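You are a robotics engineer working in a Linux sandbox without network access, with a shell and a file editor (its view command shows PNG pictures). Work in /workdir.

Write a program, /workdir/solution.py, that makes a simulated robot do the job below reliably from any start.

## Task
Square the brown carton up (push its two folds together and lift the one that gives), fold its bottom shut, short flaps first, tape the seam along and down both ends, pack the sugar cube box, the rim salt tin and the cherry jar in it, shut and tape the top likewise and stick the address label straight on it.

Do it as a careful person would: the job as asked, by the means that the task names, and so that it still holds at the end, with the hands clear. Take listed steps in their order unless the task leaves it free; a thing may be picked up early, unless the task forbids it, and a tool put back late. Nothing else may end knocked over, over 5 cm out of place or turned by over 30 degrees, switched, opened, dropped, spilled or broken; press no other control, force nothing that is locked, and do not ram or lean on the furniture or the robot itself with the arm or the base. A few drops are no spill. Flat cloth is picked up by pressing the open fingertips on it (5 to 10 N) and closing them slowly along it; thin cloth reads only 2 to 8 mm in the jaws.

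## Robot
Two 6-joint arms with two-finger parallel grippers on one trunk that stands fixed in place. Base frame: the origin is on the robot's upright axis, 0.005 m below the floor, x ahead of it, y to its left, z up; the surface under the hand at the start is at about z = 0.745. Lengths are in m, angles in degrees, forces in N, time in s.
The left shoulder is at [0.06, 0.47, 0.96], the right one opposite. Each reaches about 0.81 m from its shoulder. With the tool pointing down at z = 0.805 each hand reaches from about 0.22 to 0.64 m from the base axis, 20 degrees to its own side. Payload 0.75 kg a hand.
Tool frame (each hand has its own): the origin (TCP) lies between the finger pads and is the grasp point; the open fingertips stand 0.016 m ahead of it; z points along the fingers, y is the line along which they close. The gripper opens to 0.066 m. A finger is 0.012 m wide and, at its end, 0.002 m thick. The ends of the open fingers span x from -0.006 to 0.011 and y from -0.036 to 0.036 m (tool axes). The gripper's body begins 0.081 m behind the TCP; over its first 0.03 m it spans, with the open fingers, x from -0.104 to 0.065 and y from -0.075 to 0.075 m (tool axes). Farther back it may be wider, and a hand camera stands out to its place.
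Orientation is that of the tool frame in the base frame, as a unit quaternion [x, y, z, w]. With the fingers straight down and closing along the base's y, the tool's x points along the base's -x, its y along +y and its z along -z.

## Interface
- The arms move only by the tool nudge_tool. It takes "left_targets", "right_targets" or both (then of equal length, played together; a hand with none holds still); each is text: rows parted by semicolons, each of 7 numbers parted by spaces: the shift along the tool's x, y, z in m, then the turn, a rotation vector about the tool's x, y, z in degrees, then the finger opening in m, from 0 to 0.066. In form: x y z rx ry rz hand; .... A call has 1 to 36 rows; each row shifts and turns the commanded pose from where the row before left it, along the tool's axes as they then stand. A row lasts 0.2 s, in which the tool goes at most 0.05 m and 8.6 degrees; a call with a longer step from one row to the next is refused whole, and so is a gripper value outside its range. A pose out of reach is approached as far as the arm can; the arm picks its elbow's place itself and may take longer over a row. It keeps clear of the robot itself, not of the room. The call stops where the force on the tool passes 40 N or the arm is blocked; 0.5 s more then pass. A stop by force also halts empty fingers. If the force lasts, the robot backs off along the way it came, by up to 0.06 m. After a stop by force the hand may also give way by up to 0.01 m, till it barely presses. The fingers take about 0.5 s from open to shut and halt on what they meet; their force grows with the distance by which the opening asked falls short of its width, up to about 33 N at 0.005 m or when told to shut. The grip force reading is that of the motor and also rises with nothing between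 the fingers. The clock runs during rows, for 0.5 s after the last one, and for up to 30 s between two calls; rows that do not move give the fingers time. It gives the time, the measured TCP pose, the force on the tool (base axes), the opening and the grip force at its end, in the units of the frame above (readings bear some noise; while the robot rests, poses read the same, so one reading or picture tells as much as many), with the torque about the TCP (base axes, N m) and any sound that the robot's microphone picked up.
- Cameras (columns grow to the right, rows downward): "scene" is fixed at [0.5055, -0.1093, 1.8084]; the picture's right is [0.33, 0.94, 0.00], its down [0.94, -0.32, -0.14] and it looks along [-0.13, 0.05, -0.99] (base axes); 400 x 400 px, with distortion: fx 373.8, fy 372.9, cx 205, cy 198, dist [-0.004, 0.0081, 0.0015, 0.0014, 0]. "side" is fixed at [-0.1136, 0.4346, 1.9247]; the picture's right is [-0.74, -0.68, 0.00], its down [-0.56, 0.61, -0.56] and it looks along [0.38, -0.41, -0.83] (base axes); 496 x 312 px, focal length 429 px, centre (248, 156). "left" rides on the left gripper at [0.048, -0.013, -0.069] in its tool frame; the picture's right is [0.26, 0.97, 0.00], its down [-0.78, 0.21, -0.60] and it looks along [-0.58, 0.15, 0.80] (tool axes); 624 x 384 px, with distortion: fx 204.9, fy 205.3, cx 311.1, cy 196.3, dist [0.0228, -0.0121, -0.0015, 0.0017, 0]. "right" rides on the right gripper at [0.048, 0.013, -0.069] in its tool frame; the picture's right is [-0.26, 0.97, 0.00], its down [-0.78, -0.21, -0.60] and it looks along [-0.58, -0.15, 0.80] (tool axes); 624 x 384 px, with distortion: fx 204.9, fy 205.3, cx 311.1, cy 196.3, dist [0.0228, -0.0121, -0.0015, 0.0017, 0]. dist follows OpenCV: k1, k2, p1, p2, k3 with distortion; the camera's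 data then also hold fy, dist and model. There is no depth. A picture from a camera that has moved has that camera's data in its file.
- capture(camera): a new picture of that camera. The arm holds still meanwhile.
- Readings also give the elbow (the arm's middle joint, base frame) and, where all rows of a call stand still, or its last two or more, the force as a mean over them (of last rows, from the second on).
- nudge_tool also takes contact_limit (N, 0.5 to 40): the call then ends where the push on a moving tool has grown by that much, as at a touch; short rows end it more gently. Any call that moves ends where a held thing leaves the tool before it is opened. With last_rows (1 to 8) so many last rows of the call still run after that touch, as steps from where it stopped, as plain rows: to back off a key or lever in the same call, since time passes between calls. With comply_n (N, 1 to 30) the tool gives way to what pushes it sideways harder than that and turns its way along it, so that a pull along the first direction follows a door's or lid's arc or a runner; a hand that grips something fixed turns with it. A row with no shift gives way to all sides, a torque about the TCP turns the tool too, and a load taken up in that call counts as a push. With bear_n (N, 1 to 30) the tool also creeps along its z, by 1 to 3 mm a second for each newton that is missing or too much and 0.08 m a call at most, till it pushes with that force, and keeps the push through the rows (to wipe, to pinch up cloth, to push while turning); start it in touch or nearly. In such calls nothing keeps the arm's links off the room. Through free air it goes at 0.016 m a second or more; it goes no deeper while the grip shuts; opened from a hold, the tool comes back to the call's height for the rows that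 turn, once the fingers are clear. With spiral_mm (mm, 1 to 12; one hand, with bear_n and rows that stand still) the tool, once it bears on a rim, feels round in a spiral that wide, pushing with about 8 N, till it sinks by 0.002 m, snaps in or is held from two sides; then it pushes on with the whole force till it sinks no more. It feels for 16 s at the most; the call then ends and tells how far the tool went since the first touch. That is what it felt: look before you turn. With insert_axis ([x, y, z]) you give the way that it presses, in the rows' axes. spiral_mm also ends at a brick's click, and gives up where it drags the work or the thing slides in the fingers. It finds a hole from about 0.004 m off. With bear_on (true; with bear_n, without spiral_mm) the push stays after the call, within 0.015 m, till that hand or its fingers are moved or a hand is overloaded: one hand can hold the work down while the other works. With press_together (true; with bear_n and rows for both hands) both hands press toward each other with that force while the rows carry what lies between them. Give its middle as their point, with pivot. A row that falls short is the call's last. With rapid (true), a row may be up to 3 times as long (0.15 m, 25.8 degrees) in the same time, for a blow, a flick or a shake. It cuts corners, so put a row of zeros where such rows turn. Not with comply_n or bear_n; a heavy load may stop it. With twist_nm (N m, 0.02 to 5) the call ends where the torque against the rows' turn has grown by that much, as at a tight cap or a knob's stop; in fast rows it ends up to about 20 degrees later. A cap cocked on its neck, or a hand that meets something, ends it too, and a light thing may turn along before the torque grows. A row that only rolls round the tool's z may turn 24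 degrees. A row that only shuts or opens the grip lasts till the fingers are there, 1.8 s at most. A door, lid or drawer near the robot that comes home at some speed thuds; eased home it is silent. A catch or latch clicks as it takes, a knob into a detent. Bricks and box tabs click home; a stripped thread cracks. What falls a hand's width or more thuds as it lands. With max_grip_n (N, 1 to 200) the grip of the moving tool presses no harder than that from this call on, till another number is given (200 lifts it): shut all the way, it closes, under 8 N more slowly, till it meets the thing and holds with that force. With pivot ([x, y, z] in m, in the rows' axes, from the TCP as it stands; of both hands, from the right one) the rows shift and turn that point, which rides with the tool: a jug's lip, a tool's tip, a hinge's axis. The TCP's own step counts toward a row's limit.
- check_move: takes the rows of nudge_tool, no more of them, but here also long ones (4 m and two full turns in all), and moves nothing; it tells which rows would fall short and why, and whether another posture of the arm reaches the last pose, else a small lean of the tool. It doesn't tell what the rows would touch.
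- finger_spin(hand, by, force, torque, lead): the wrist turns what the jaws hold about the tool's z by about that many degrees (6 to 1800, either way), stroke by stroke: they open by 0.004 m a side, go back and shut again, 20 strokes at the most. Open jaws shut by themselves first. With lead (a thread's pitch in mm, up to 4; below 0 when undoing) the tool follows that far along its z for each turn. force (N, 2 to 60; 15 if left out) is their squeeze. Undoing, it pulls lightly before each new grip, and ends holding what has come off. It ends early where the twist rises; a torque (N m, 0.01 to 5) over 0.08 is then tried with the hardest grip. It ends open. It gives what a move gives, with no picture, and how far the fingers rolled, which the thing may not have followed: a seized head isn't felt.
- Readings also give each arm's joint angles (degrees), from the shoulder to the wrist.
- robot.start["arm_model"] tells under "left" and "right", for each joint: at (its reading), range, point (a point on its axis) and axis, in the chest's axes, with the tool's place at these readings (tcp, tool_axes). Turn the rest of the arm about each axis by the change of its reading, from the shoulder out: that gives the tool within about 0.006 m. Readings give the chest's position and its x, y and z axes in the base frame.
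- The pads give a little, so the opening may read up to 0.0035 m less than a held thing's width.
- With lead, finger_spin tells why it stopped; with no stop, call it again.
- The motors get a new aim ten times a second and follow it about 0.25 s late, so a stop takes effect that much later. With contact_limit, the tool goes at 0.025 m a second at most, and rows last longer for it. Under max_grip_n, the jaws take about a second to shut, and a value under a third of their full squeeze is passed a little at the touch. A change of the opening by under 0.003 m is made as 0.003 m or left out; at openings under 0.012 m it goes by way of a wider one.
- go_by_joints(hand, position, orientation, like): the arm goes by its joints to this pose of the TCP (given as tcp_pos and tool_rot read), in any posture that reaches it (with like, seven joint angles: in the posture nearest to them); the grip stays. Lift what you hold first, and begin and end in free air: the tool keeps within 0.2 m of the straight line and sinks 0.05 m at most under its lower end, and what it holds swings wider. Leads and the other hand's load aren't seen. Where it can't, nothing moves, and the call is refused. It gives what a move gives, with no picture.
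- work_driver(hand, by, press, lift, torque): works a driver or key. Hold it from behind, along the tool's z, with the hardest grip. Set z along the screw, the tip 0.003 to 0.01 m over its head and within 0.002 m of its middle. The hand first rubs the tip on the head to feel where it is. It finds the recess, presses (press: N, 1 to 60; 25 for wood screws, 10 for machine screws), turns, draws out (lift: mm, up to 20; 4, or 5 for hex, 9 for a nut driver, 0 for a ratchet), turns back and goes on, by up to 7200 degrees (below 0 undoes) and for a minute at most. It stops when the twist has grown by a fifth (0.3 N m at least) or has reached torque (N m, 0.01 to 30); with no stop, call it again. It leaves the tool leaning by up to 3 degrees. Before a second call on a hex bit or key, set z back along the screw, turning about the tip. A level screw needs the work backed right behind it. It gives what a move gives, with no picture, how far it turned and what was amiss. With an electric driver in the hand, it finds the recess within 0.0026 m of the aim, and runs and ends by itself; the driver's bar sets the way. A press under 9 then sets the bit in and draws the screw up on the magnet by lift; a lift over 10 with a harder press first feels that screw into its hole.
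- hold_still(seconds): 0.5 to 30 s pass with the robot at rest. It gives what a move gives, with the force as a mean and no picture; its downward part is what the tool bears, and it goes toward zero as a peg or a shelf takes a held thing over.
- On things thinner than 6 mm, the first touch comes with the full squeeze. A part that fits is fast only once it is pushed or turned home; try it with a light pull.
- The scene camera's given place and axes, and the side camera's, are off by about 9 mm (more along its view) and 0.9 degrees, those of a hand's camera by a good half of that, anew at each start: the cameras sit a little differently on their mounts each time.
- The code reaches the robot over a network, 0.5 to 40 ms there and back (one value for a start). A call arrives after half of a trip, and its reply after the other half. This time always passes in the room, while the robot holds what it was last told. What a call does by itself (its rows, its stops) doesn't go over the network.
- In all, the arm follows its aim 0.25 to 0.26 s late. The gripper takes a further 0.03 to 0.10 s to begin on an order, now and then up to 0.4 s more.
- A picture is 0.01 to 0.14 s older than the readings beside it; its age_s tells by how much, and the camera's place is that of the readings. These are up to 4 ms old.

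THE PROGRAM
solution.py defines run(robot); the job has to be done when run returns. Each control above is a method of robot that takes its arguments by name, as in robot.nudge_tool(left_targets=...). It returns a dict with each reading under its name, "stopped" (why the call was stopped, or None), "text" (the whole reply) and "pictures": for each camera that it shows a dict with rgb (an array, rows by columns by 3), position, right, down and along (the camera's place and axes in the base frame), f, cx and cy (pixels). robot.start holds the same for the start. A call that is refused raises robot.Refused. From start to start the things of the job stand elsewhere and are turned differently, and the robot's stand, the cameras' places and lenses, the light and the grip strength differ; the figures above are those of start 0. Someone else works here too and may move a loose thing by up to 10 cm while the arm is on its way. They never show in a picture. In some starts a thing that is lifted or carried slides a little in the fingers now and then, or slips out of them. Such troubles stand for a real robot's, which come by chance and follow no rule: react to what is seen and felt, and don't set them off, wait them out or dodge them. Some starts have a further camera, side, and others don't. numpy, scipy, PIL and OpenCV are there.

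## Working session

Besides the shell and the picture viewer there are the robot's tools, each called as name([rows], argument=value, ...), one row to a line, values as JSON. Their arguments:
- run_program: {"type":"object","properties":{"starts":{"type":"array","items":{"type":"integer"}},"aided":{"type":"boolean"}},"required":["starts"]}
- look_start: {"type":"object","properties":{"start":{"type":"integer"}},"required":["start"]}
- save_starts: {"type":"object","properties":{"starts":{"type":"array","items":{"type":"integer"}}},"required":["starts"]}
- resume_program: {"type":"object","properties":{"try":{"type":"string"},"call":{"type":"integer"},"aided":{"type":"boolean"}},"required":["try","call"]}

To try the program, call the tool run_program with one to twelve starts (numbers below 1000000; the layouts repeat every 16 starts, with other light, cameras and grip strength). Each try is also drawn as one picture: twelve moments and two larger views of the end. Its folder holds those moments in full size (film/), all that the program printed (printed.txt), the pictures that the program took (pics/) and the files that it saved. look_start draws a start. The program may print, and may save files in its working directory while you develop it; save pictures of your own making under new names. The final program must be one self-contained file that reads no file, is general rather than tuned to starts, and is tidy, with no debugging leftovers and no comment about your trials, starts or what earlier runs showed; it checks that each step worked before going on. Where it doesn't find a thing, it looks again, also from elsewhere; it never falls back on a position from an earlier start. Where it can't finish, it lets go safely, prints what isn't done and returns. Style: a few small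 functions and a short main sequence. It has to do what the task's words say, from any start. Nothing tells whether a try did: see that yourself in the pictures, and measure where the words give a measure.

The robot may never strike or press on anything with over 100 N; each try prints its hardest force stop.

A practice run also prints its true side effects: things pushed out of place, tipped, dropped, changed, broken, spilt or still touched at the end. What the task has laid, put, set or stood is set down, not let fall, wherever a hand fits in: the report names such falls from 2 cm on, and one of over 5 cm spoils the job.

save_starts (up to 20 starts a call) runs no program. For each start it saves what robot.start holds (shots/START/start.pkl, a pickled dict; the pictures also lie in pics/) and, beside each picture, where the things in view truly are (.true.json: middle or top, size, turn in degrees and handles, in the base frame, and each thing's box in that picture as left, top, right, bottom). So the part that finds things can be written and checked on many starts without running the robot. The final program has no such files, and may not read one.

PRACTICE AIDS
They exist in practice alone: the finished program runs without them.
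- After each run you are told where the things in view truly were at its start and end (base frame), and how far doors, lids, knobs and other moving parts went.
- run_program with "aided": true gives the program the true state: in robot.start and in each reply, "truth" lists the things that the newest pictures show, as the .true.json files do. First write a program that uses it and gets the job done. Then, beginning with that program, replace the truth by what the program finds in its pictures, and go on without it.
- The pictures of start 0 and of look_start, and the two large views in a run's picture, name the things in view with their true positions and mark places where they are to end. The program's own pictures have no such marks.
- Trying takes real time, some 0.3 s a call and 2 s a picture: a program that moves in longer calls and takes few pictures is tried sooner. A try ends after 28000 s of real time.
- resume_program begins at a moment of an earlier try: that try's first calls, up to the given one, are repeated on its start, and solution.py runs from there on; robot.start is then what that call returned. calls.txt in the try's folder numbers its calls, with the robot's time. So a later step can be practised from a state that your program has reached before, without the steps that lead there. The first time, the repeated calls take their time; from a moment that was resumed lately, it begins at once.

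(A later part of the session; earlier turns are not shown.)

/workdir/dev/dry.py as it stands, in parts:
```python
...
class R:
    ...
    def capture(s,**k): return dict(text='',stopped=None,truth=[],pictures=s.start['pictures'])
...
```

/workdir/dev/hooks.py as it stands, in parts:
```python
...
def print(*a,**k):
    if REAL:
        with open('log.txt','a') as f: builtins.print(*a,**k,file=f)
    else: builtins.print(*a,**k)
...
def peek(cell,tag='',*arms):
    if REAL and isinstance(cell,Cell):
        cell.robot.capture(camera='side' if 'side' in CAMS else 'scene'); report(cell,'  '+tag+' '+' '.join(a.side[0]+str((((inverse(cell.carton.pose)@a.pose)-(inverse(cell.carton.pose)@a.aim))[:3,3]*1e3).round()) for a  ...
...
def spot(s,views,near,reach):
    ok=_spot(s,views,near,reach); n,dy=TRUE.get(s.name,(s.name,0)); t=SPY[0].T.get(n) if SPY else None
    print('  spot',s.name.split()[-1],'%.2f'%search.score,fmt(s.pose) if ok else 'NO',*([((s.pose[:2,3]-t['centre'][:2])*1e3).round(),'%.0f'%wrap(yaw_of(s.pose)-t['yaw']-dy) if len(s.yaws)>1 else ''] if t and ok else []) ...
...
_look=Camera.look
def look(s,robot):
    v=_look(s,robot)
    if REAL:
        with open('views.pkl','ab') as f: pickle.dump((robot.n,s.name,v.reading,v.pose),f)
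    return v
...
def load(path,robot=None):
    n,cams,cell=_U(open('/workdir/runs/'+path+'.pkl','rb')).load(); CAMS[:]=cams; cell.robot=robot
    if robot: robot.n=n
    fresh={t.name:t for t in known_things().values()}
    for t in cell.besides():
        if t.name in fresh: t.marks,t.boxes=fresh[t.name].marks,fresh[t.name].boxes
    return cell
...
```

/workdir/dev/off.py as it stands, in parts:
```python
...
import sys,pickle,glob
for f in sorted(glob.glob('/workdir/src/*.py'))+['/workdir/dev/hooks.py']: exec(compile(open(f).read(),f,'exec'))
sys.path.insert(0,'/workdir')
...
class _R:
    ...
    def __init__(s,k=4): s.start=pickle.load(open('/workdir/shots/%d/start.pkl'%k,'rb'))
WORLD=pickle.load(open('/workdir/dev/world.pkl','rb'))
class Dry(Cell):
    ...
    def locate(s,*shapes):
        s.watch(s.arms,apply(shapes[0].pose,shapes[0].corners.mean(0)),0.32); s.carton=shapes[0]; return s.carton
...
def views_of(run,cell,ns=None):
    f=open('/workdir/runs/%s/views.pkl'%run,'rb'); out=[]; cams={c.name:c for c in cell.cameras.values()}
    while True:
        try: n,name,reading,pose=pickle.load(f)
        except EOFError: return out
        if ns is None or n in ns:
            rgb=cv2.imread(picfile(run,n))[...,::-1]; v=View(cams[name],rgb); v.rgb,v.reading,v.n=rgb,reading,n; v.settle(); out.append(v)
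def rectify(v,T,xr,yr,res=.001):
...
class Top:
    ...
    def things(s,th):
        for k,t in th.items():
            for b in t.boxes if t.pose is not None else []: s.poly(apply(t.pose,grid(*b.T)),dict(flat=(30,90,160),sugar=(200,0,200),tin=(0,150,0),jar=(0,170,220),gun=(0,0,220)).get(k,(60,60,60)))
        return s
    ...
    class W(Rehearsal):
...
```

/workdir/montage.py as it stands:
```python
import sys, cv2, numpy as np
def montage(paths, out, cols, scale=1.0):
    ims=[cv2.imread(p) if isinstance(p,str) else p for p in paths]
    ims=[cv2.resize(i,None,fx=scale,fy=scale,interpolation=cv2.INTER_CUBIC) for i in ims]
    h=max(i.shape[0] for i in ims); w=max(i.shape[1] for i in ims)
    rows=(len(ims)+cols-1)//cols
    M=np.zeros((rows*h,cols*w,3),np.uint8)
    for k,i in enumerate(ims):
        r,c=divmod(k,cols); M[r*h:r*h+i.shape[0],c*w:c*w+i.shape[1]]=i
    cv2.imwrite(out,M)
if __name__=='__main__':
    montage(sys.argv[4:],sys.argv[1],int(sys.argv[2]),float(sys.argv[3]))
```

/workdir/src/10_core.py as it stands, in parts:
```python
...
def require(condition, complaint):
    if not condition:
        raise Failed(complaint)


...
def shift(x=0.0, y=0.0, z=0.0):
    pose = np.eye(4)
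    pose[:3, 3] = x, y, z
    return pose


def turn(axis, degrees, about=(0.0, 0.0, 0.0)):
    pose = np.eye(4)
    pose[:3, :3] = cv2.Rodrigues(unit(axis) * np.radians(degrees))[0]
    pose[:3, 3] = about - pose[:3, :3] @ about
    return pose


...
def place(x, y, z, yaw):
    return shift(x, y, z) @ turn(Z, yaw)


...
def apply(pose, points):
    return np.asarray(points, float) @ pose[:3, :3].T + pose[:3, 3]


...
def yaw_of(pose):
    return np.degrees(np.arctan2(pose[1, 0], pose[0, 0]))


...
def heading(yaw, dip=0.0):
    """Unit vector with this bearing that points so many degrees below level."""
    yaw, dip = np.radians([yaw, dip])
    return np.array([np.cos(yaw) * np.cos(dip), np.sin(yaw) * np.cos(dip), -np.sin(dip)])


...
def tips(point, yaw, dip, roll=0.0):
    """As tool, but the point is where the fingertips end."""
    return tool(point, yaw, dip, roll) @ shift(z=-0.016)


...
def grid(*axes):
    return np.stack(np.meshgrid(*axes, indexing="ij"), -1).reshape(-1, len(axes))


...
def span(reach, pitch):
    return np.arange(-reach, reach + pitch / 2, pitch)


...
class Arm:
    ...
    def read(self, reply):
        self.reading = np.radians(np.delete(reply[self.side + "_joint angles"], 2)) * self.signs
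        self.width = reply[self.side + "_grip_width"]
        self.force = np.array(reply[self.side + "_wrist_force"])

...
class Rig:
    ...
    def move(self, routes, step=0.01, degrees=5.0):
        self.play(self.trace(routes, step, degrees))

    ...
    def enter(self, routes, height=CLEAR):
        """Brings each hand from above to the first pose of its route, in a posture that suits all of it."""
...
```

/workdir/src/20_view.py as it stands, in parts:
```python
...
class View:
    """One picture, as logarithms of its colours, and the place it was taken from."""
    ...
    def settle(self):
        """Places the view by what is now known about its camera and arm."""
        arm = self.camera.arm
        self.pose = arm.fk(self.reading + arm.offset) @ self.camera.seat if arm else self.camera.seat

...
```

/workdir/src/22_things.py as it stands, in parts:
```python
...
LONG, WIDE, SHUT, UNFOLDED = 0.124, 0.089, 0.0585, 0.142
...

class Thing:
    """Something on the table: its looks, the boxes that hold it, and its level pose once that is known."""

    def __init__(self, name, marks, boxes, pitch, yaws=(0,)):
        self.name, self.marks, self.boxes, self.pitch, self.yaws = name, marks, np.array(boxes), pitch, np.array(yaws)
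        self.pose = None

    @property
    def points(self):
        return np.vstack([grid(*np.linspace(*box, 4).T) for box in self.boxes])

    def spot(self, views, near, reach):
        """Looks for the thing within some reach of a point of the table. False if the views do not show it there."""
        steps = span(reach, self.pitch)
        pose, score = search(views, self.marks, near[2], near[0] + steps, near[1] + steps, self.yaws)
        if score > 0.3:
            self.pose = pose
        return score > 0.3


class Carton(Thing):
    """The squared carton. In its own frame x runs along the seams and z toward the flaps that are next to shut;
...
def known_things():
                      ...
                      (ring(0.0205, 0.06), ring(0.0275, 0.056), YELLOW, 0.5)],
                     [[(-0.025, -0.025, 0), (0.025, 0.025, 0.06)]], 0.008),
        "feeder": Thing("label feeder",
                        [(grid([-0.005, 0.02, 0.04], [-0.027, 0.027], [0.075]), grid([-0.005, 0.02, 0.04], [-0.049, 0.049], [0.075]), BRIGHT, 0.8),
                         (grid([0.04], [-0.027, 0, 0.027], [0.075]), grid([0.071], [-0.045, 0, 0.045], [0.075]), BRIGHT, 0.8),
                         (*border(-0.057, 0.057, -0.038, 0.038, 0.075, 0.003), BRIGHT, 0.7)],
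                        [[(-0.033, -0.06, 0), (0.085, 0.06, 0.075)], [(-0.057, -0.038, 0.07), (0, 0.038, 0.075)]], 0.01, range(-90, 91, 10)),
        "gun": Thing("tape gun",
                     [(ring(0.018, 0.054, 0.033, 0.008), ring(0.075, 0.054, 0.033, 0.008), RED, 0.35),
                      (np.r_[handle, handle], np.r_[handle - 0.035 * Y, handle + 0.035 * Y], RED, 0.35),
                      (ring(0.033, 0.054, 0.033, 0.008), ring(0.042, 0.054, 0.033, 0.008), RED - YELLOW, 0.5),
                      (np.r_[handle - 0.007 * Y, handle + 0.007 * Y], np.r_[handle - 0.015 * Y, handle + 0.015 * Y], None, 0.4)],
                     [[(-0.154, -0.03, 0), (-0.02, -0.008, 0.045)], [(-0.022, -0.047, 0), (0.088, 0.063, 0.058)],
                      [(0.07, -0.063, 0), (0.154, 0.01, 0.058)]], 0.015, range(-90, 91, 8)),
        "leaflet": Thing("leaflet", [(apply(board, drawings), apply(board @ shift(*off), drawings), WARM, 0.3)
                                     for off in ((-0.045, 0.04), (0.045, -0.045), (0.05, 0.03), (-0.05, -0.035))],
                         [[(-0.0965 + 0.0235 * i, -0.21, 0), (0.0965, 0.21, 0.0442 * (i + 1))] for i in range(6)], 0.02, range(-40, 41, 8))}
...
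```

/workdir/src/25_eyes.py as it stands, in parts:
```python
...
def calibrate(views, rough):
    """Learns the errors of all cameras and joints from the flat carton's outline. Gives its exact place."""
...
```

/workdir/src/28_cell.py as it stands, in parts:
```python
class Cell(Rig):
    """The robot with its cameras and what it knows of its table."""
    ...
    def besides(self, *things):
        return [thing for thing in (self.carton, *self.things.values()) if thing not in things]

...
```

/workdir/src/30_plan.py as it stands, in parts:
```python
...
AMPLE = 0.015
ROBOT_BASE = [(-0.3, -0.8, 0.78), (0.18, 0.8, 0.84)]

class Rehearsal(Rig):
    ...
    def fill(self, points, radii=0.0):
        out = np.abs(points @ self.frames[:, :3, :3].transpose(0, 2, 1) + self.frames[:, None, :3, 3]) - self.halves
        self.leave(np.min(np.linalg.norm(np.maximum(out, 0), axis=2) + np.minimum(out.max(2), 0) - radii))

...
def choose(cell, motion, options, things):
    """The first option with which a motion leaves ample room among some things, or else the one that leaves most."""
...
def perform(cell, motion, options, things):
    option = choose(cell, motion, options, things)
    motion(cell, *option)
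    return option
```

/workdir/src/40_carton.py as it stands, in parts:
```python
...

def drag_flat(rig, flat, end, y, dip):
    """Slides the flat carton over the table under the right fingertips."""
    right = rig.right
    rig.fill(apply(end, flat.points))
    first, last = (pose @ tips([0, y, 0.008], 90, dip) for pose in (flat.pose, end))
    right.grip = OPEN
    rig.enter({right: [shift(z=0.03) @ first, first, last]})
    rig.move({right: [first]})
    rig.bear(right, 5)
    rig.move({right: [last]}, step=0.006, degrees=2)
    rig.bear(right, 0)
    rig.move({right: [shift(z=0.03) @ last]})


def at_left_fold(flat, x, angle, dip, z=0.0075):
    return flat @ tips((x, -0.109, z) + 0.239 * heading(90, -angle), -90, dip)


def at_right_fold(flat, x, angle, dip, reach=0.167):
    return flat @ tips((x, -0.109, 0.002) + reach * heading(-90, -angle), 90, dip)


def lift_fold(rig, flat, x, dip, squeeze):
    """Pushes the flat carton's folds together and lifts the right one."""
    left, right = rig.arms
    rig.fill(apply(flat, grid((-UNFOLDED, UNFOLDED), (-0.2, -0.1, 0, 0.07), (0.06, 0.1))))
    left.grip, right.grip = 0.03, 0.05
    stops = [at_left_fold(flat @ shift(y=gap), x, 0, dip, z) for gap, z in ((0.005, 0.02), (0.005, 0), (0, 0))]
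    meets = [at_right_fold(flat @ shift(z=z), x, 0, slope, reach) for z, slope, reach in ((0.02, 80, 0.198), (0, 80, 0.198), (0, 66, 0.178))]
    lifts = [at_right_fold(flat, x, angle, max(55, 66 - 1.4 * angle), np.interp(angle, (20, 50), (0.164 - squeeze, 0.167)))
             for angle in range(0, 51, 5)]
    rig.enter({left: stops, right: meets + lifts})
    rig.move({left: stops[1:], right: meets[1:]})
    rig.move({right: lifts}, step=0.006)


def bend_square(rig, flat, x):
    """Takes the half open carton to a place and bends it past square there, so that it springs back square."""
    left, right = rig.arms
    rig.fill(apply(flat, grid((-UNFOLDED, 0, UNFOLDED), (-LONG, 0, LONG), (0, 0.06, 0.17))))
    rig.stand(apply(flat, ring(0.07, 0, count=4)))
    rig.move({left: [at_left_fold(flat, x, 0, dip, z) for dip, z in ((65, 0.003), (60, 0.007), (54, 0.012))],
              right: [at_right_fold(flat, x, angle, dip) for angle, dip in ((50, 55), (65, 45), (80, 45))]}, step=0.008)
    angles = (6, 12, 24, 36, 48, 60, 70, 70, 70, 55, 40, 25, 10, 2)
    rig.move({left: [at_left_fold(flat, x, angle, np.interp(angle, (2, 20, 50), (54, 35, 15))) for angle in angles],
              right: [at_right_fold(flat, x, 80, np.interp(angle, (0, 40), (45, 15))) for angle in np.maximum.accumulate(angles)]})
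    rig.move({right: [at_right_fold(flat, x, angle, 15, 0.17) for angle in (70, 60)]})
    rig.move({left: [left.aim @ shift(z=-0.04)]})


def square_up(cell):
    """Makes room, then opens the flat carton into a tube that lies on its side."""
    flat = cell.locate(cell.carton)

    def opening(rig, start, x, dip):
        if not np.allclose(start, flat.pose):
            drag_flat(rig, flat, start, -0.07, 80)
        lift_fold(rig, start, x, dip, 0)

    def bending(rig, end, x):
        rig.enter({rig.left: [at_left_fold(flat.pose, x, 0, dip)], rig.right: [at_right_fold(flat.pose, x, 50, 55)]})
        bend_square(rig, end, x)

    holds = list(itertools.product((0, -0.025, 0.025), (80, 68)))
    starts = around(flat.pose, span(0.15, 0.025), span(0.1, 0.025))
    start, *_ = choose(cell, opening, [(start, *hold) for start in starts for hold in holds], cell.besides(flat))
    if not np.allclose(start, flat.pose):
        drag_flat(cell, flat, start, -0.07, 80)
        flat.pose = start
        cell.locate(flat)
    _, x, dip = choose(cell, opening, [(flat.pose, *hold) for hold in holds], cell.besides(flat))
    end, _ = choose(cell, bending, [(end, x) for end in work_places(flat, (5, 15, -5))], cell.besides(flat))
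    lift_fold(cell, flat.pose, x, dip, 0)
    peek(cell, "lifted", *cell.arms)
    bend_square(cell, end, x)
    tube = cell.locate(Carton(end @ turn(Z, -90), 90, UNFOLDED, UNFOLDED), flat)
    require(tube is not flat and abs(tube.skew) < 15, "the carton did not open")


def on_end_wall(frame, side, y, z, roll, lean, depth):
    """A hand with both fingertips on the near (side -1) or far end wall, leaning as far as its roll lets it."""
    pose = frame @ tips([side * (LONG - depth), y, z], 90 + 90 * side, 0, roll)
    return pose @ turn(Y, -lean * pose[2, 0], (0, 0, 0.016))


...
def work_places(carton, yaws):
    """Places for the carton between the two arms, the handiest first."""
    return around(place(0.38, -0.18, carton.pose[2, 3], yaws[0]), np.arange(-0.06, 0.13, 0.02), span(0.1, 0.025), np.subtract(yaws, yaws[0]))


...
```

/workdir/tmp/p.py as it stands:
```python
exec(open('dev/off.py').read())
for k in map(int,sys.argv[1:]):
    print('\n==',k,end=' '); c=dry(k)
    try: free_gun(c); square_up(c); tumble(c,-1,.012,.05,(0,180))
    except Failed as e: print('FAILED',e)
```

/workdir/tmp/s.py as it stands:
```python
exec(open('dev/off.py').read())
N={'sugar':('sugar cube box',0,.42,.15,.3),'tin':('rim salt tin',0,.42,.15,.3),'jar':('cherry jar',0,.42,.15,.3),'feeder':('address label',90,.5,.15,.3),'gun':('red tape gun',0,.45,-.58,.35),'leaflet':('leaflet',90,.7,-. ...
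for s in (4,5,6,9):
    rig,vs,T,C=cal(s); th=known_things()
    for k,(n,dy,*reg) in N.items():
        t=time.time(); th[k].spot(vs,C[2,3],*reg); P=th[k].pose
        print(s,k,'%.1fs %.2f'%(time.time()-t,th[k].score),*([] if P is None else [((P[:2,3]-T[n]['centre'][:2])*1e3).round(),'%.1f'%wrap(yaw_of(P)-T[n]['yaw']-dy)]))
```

```bash
cd /workdir && python3 - <<'E'
s=open('dev/off.py').read()
s=s.replace("cv2.imread(picfile(run,n))","cv2.imread('/workdir/runs/%s/pics/%03d_%s.png'%(run,n+1,name))")
s+='''
def survey_of(run):
    k=int(run.split('start')[1]); c=Cell(_R(k))
    if run[:3]=='056':
        ds,T=pickle.load(open('/workdir/runs/%s/views.pkl'%run,'rb')); cams={a and a.side:k for a,k in c.cameras.items()}; vs=[]
        for d in ds: v=View(cams[d['arm']],d['rgb']); v.rgb=d['rgb']; v.reading=d.get('reading'); v.settle(); vs.append(v)
        return c,vs
    return c,views_of(run,c,range(38))
'''
open('dev/off.py','w').write(s)
E
cat > tmp/c.py <<'E'
exec(open('dev/off.py').read())
V={'a':np.array([(s*x,y,z) for s in(-1,1) for x,y,z in ((.142,.119,0),(.142,.119,.004),(.138,.119,.007),(.142,-.052,.013),(.142,-.289,.013),(.138,-.289,.006),(.142,-.119,0))]),
   'b':np.array([(s*x,y,z) for s in(-1,1) for x,y,z in ((.141,.118,0),(.141,.118,.004),(.137,.118,.007),(.141,-.052,.012),(.141,-.288,.013),(.137,-.288,.007),(.141,-.119,0))])}
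FLAT=V[sys.argv[1]]
for run in ['056_start%d'%k for k in (4,5,6,9)]+['057_start0','057_start11']:
    c,vs=survey_of(run); W=WORLD[int(run[9:])]; C=calibrate(vs,W['flat']@place(.01,.01,0.74-W['flat'][2,3],2)); out=[]
    for n in ('sugar','tin','jar','feeder'): t=c.things[n]; t.spot(vs,np.r_[W[n][:2,3],C[2,3]],.03); out.append(((t.pose-W[n])[:2,3]*1e3).round())
    print(sys.argv[1],run[9:],((C-W['flat'])[:3,3]*1e3).round(1),'%.1f'%(yaw_of(C)-yaw_of(W['flat'])),*out)
E
python3 tmp/c.py a | grep -v spot > tmp/o1.txt & python3 tmp/c.py b | grep -v spot; wait; cat tmp/o1.txt
```

```text
b 4 [-1.6 -2.8  0.8] -0.8 [ 2. -3.] [ 1. -4.] [-1. -3.] [ 2. -7.]
b 5 [3.8 1.1 2.6] 0.8 [1. 2.] [-2. -8.] [-1.  2.] [2. 4.]
b 6 [-2.3 -1.5 -2.3] 0.6 [-1.  1.] [-2. -7.] [-2.  0.] [-1.  0.]
b 9 [ 1.  -1.   0.3] 0.7 [2. 2.] [11.  2.] [2. 2.] [3. 3.]
a 4 [ 0.5 -3.3 -2.2] -0.8 [ 4. -2.] [ 3. -4.] [ 1. -3.] [ 4. -7.]
a 5 [5.5 0.3 1.7] 0.6 [1. 3.] [ 2. -3.] [0. 3.] [5. 5.]
a 6 [ 0.3 -2.  -4.4] 0.4 [2. 0.] [ 2. -6.] [ 1. -1.] [ 3. -0.]
a 9 [-0.7 -2.1 -0.2] 0.5 [2. 2.] [10.  1.] [2. 2.] [3. 2.][ WARN:0@21.147] global loadsave.cpp:275 findDecoder imread_('/workdir/runs/057_start0/pics/020_left.png'): can't open/read file: check file path/integrity
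Traceback (most recent call last):
  File "/workdir/tmp/c.py", line 6, in <module>
    c,vs=survey_of(run); W=WORLD[int(run[9:])]; C=calibrate(vs,W['flat']@place(.01,.01,0.74-W['flat'][2,3],2)); out=[]
         ~~~~~~~~~^^^^^
  File "<string>", line 78, in survey_of
  File "<string>", line 29, in views_of
TypeError: 'NoneType' object is not subscriptable
[ WARN:0@21.249] global loadsave.cpp:275 findDecoder imread_('/workdir/runs/057_start0/pics/020_left.png'): can't open/read file: check file path/integrity
Traceback (most recent call last):
  File "/workdir/tmp/c.py", line 6, in <module>
    c,vs=survey_of(run); W=WORLD[int(run[9:])]; C=calibrate(vs,W['flat']@place(.01,.01,0.74-W['flat'][2,3],2)); out=[]
         ~~~~~~~~~^^^^^
  File "<string>", line 78, in survey_of
  File "<string>", line 29, in views_of
TypeError: 'NoneType' object is not subscriptable
```

```bash
cd /workdir && python3 - <<'E'
s=open('dev/off.py').read()
s=s.replace("n,name,reading,pose=pickle.load(f)","n,name,reading,pose,png=pickle.load(f)").replace("cv2.imread('/workdir/runs/%s/pics/%03d_%s.png'%(run,n+1,name))[...,::-1]","cv2.imdecode(png,1)").replace("v.settle(); out.append(v)","v.pose=pose; out.append(v)").replace("    return c,views_of(run,c,range(38))","    vs=views_of(run,c,range(38)); [v.settle() for v in vs]; return c,vs")
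open('dev/off.py','w').write(s)
s=open('dev/hooks.py').read()
s=s.replace("v=_look(s,robot)","rgb=robot.capture(camera=s.name)['pictures'][s.name]['rgb']; v=View(s,rgb)").replace("v.reading,v.pose),f)","v.reading,v.pose,cv2.imencode('.png',rgb)[1]),f)")
open('dev/hooks.py','w').write(s)
s=open('src/22_things.py').read()
a=s.index('FLAT = '); b=s.index('class Thing')
s=s[:a]+'''FLAT = np.array([(side * x, y, z) for side in (-1, 1) for x, y, z in (
    (0.141, 0.118, 0), (0.141, 0.118, 0.004), (0.137, 0.118, 0.007), (0.141, -0.052, 0.012),
    (0.141, -0.288, 0.013), (0.137, -0.288, 0.007), (0.141, -0.119, 0))])


'''+s[b:]
s=s.replace('0.054, 0.033, 0.008','0.054, 0.036, 0.008')
open('src/22_things.py','w').write(s)
s=open('src/30_plan.py').read()
s=s.replace('(0.18, 0.8, 0.84)','(0.186, 0.8, 0.846)'); open('src/30_plan.py','w').write(s)
s=open('src/40_carton.py').read()
a=s.index('def drag_flat'); b=s.index('def at_right_fold')
s=s[:a]+'''def at_left_fold(flat, x, angle, dip, z=0.0075, lean=0):
    return flat @ shift(*((x, -0.109, z) + 0.239 * heading(90, -angle))) @ turn(Y, -lean) @ tips((0, 0, 0), -90, dip)


'''+s[b:]
a=s.index('def lift_fold'); b=s.index('def bend_square')
s=s[:a]+'''def meet_folds(rig, flat, x, dip, lean, gap):
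    """Sets the left fingers down at a gap from the flat carton's left fold, and has the right ones push it there."""
    left, right = rig.arms
    left.grip, right.grip = 0.03 - 0.0008 * lean, 0.05
    stops = [at_left_fold(flat @ shift(y=gap + more), x, 0, dip, z, lean) for more, z in ((0.005, 0.02), (0.005, 0), (0, 0), (0, 0))]
    meets = [at_right_fold(flat @ shift(0, y, z), x, 0, slope, 0.178)
             for y, z, slope in ((-0.02, 0.02, 80), (-0.02, 0, 80), (gap - 0.015, 0, 80), (gap, 0, 80))]
    rig.enter({left: stops, right: meets})
    rig.move({left: stops[1:], right: meets[1:]}, step=0.007)


def slide_flat(rig, flat, end, x, dip, lean, gap):
    """Slides the flat carton over the table, held lightly by its folds."""
    rig.fill(apply(flat.pose @ shift(y=gap - AMPLE), flat.points[flat.points[:, 1] > 0]))
    meet_folds(rig, flat.pose, x, dip, lean, gap)
    holds = (flat.pose @ shift(y=gap), dip, lean), (end, 80, 0)
    rig.move({rig.left: [at_left_fold(pose, x, 0, dip, 0.001, lean) for pose, dip, lean in holds],
              rig.right: [at_right_fold(pose, x, 0.5, 78, 0.17) for pose, _, _ in holds]}, step=0.006, degrees=2)
    rig.move({rig.right: [at_right_fold(end, x, 0.5, 80, 0.195)]}, step=0.006)


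def lift_fold(rig, flat, x, dip, squeeze):
    """Pushes the flat carton's folds together and lifts the right one."""
    rig.fill(apply(flat, grid((-0.13, 0.13), (-0.2, -0.1, 0, 0.05), (0.01, 0.06))))
    meet_folds(rig, flat, x, dip, 0, 0)
    rig.move({rig.right: [at_right_fold(flat, x, angle, max(55, 66 - 1.4 * angle), np.interp(angle, (20, 50), (0.164 - squeeze, 0.167)))
                          for angle in range(0, 51, 5)]}, step=0.006)


'''+s[b:]
a=s.index('def square_up'); b=s.index('def on_end_wall')
s=s[:a]+'''def lay_out(cell):
    """Brings the flat carton to where both hands have room to open it."""
    flat = cell.locate(cell.carton)
    places = [flat.pose, *work_places(flat, (5, 15, -5))]
    end, *_ = choose(cell, lift_fold, itertools.product(places, (0, -0.025), [80], [0]), cell.besides(flat))
    if end is not flat.pose:
        holds = itertools.product((0, 0.025, 0.05, 0.08), (0, 15, 28), (80, 68, 98), (0, -0.035, 0.035))
        perform(cell, slide_flat, [(flat, end, *hold[::-1]) for hold in holds], cell.besides(flat))
        flat.pose = end
        cell.locate(flat)


def square_up(cell):
    """Opens the flat carton into a tube that lies on its side."""
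    lay_out(cell)
    flat = cell.carton
    _, x, dip, _ = choose(cell, lift_fold, itertools.product([flat.pose], (0, -0.025, 0.025), (80, 70), [0]), cell.besides(flat))

    def bend_it(rig, end):
        rig.enter({rig.left: [at_left_fold(flat.pose, x, 0, dip)], rig.right: [at_right_fold(flat.pose, x, 50, 55)]})
        bend_square(rig, end, x)

    end, = choose(cell, bend_it, zip(work_places(flat, (5, 15, -5))), cell.besides(flat))
    lift_fold(cell, flat.pose, x, dip, 0)
    peek(cell, "lifted", *cell.arms)
    bend_square(cell, end, x)
    tube = cell.locate(Carton(end @ turn(Z, -90), 90, UNFOLDED, UNFOLDED), flat)
    require(tube is not flat and abs(tube.skew) < 15, "the carton did not open")


'''+s[b:]
s=s.replace('span(0.1, 0.025), np.subtract','span(0.125, 0.025), np.subtract')
open('src/40_carton.py','w').write(s)
exec(open('dev/off.py').read())
W=WORLD; W[11]['gun']=place(.32,-.629,.74,3); W[11]['leaflet']=place(.663,-.452,.74,-15); W[0]['gun']=place(.381,-.587,.744,8); pickle.dump(W,open('dev/world.pkl','wb'))
E
sh par.sh tmp/p.py | sed 's/-0.012 0.05//; s/0\././g; s/ \[\(carton\)*/[/g; s/[0-9]s\[/[/g; s/ ; /;/g'
```

```text
== 0 freeing [(.421 -.587 8) 0];lift_fold [(.340 -.155 5) -.025 80 0] jar/r14=12; NO slide_flat[(.407 -.194 -2) (.340 -.155 5) 0 80 0 0] the left arm does not reach=-1000
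FAILED there is no room to slide flat

== 1 freeing [(.402 -.641 13) 0];lift_fold [(.339 -.181 3) 0 80 0];lift_fold [(.339 -.181 3) 0 80 0];bend_it [(.360 -.205 5)];roll_over [(.360 -.205 -85) (.400 -.230 -72) [0 0] .02];
== 2 freeing [(.537 -.555 -7) 0];lift_fold [(.353 -.160 1) 0 80 0];lift_fold [(.353 -.160 1) 0 80 0];bend_it [(.380 -.180 5)];roll_over [(.380 -.180 -85) (.400 -.180 -72) [0 0] .02];
== 3 freeing [(.504 -.544 -16) 0];lift_fold [(.400 -.130 5) 0 80 0];slide_flat [(.374 -.162 22) (.400 -.130 5) 0 80 28 0] box/r9=11; lift_fold [(.400 -.130 5) 0 80 0];bend_it [(.400 -.180 5)];roll_over [(.400 -.180 -85) (.400 -.180 -72) [0 0] .02];
== 4 freeing [(.472 -.561 12) 0];lift_fold [(.360 -.180 5) -.025 80 0];slide_flat [(.401 -.137 2) (.360 -.180 5) -.035 80 15 0];lift_fold [(.360 -.180 5) -.025 80 0];bend_it [(.380 -.205 5)];roll_over [(.380 -.205 -85) (.400 -.180 -72) [0 0] .02];
== 5 freeing [(.659 -.627 30) 0];lift_fold [(.400 -.180 5) 0 80 0];slide_flat [(.485 -.222 1) (.400 -.180 5) 0 68 28 .025];lift_fold [(.400 -.180 5) 0 80 0];bend_it [(.380 -.180 5)];roll_over [(.380 -.180 -85) (.400 -.180 -72) [0 0] .09];
== 6 freeing [(.404 -.581 19) 0] base/r15=10; lift_fold [(.380 -.155 -5) -.025 80 0];slide_flat [(.332 -.089 -9) (.380 -.155 -5) 0 98 0 0] jar/r14=9 jar/r9=9; lift_fold [(.380 -.155 -5) -.025 80 0];bend_it [(.360 -.230 -5)] joint=11; roll_over [(.360 -.230 -95) (.360 -.205 -92) [0 0] .02];
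== 7 freeing [(.488 -.603 -24) 0];lift_fold [(.382 -.078 -5) -.025 80 0];lift_fold [(.382 -.078 -5) -.025 80 0];bend_it [(.380 -.180 5)] box/r9=10; roll_over [(.380 -.180 -85) (.400 -.180 -72) [0 0] .02];
== 8 freeing [(.581 -.626 24) 0];lift_fold [(.380 -.205 5) -.025 80 0];slide_flat [(.444 -.218 14) (.380 -.205 5) -.035 68 0 0];lift_fold [(.380 -.205 5) 0 70 0];bend_it [(.380 -.205 5)] tin/r14=11 table=13; roll_over [(.380 -.205 -85) (.400 -.180 -72) [0 0] .02];
== 9 freeing [(.418 -.632 -10) 0] base/r15=9; lift_fold [(.360 -.180 5) -.025 80 0];slide_flat [(.250 -.170 -2) (.360 -.180 5) .035 98 0 0] base/r15=12 box/r9=12 joint=13; lift_fold [(.360 -.180 5) -.025 80 0];bend_it [(.380 -.205 15)];roll_over [(.380 -.205 -75) (.380 -.180 -82) [0 0] .02];
== 10 freeing [(.435 -.565 -1) 0];lift_fold [(.340 -.180 5) -.025 80 0];slide_flat [(.295 -.142 17) (.340 -.180 5) .035 80 0 0] gun/r14=-2 feeder/r15=5 tin/r9=13; lift_fold [(.340 -.180 5) -.025 80 0];bend_it [(.360 -.205 5)];roll_over 1[(.360 -.205 -85) (.400 -.255 -72) [0 0] .02];
== 11 NO freeing[(.320 -.629 3) 0] base/r30=-54
FAILED there is no room to freeing

== 12 freeing [(.412 -.682 -16) 0] base/r15=7; lift_fold [(.380 -.180 5) 0 80 0];slide_flat [(.382 -.264 -12) (.380 -.180 5) -.035 68 15 0];lift_fold [(.380 -.180 5) 0 80 0];bend_it [(.360 -.205 -5)];roll_over [(.360 -.205 -95) (.380 -.230 -82) [0 0] .02];
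== 13 freeing [(.427 -.577 2) 0];lift_fold [(.360 -.180 -5) 0 80 0];slide_flat [(.393 -.155 -4) (.360 -.180 -5) -.035 98 15 0] tin/r5=0 tin/r2=2; lift_fold [(.360 -.180 -5) 0 80 0];bend_it [(.380 -.205 15)];roll_over [(.380 -.205 -75) (.400 -.180 -72) [0 0] .02];
== 14 freeing [(.404 -.518 9) 0];lift_fold [(.360 -.155 -5) -.025 80 0];slide_flat [(.339 -.093 -1) (.360 -.155 -5) -.035 80 0 0];lift_fold [(.360 -.155 -5) -.025 80 0];bend_it [(.360 -.180 5)];roll_over [(.360 -.180 -85) (.400 -.180 -72) [0 0] .02];
== 15 freeing [(.416 -.509 -0) 0];lift_fold [(.380 -.130 -5) -.025 80 0];slide_flat [(.300 -.109 -7) (.380 -.130 -5) 0 80 0 0] gun/r14=-2 base/r15=-1; lift_fold [(.380 -.130 -5) -.025 80 0];bend_it [(.380 -.180 5)];roll_over [(.380 -.180 -85) (.380 -.180 -82) [0 0] .02];
```

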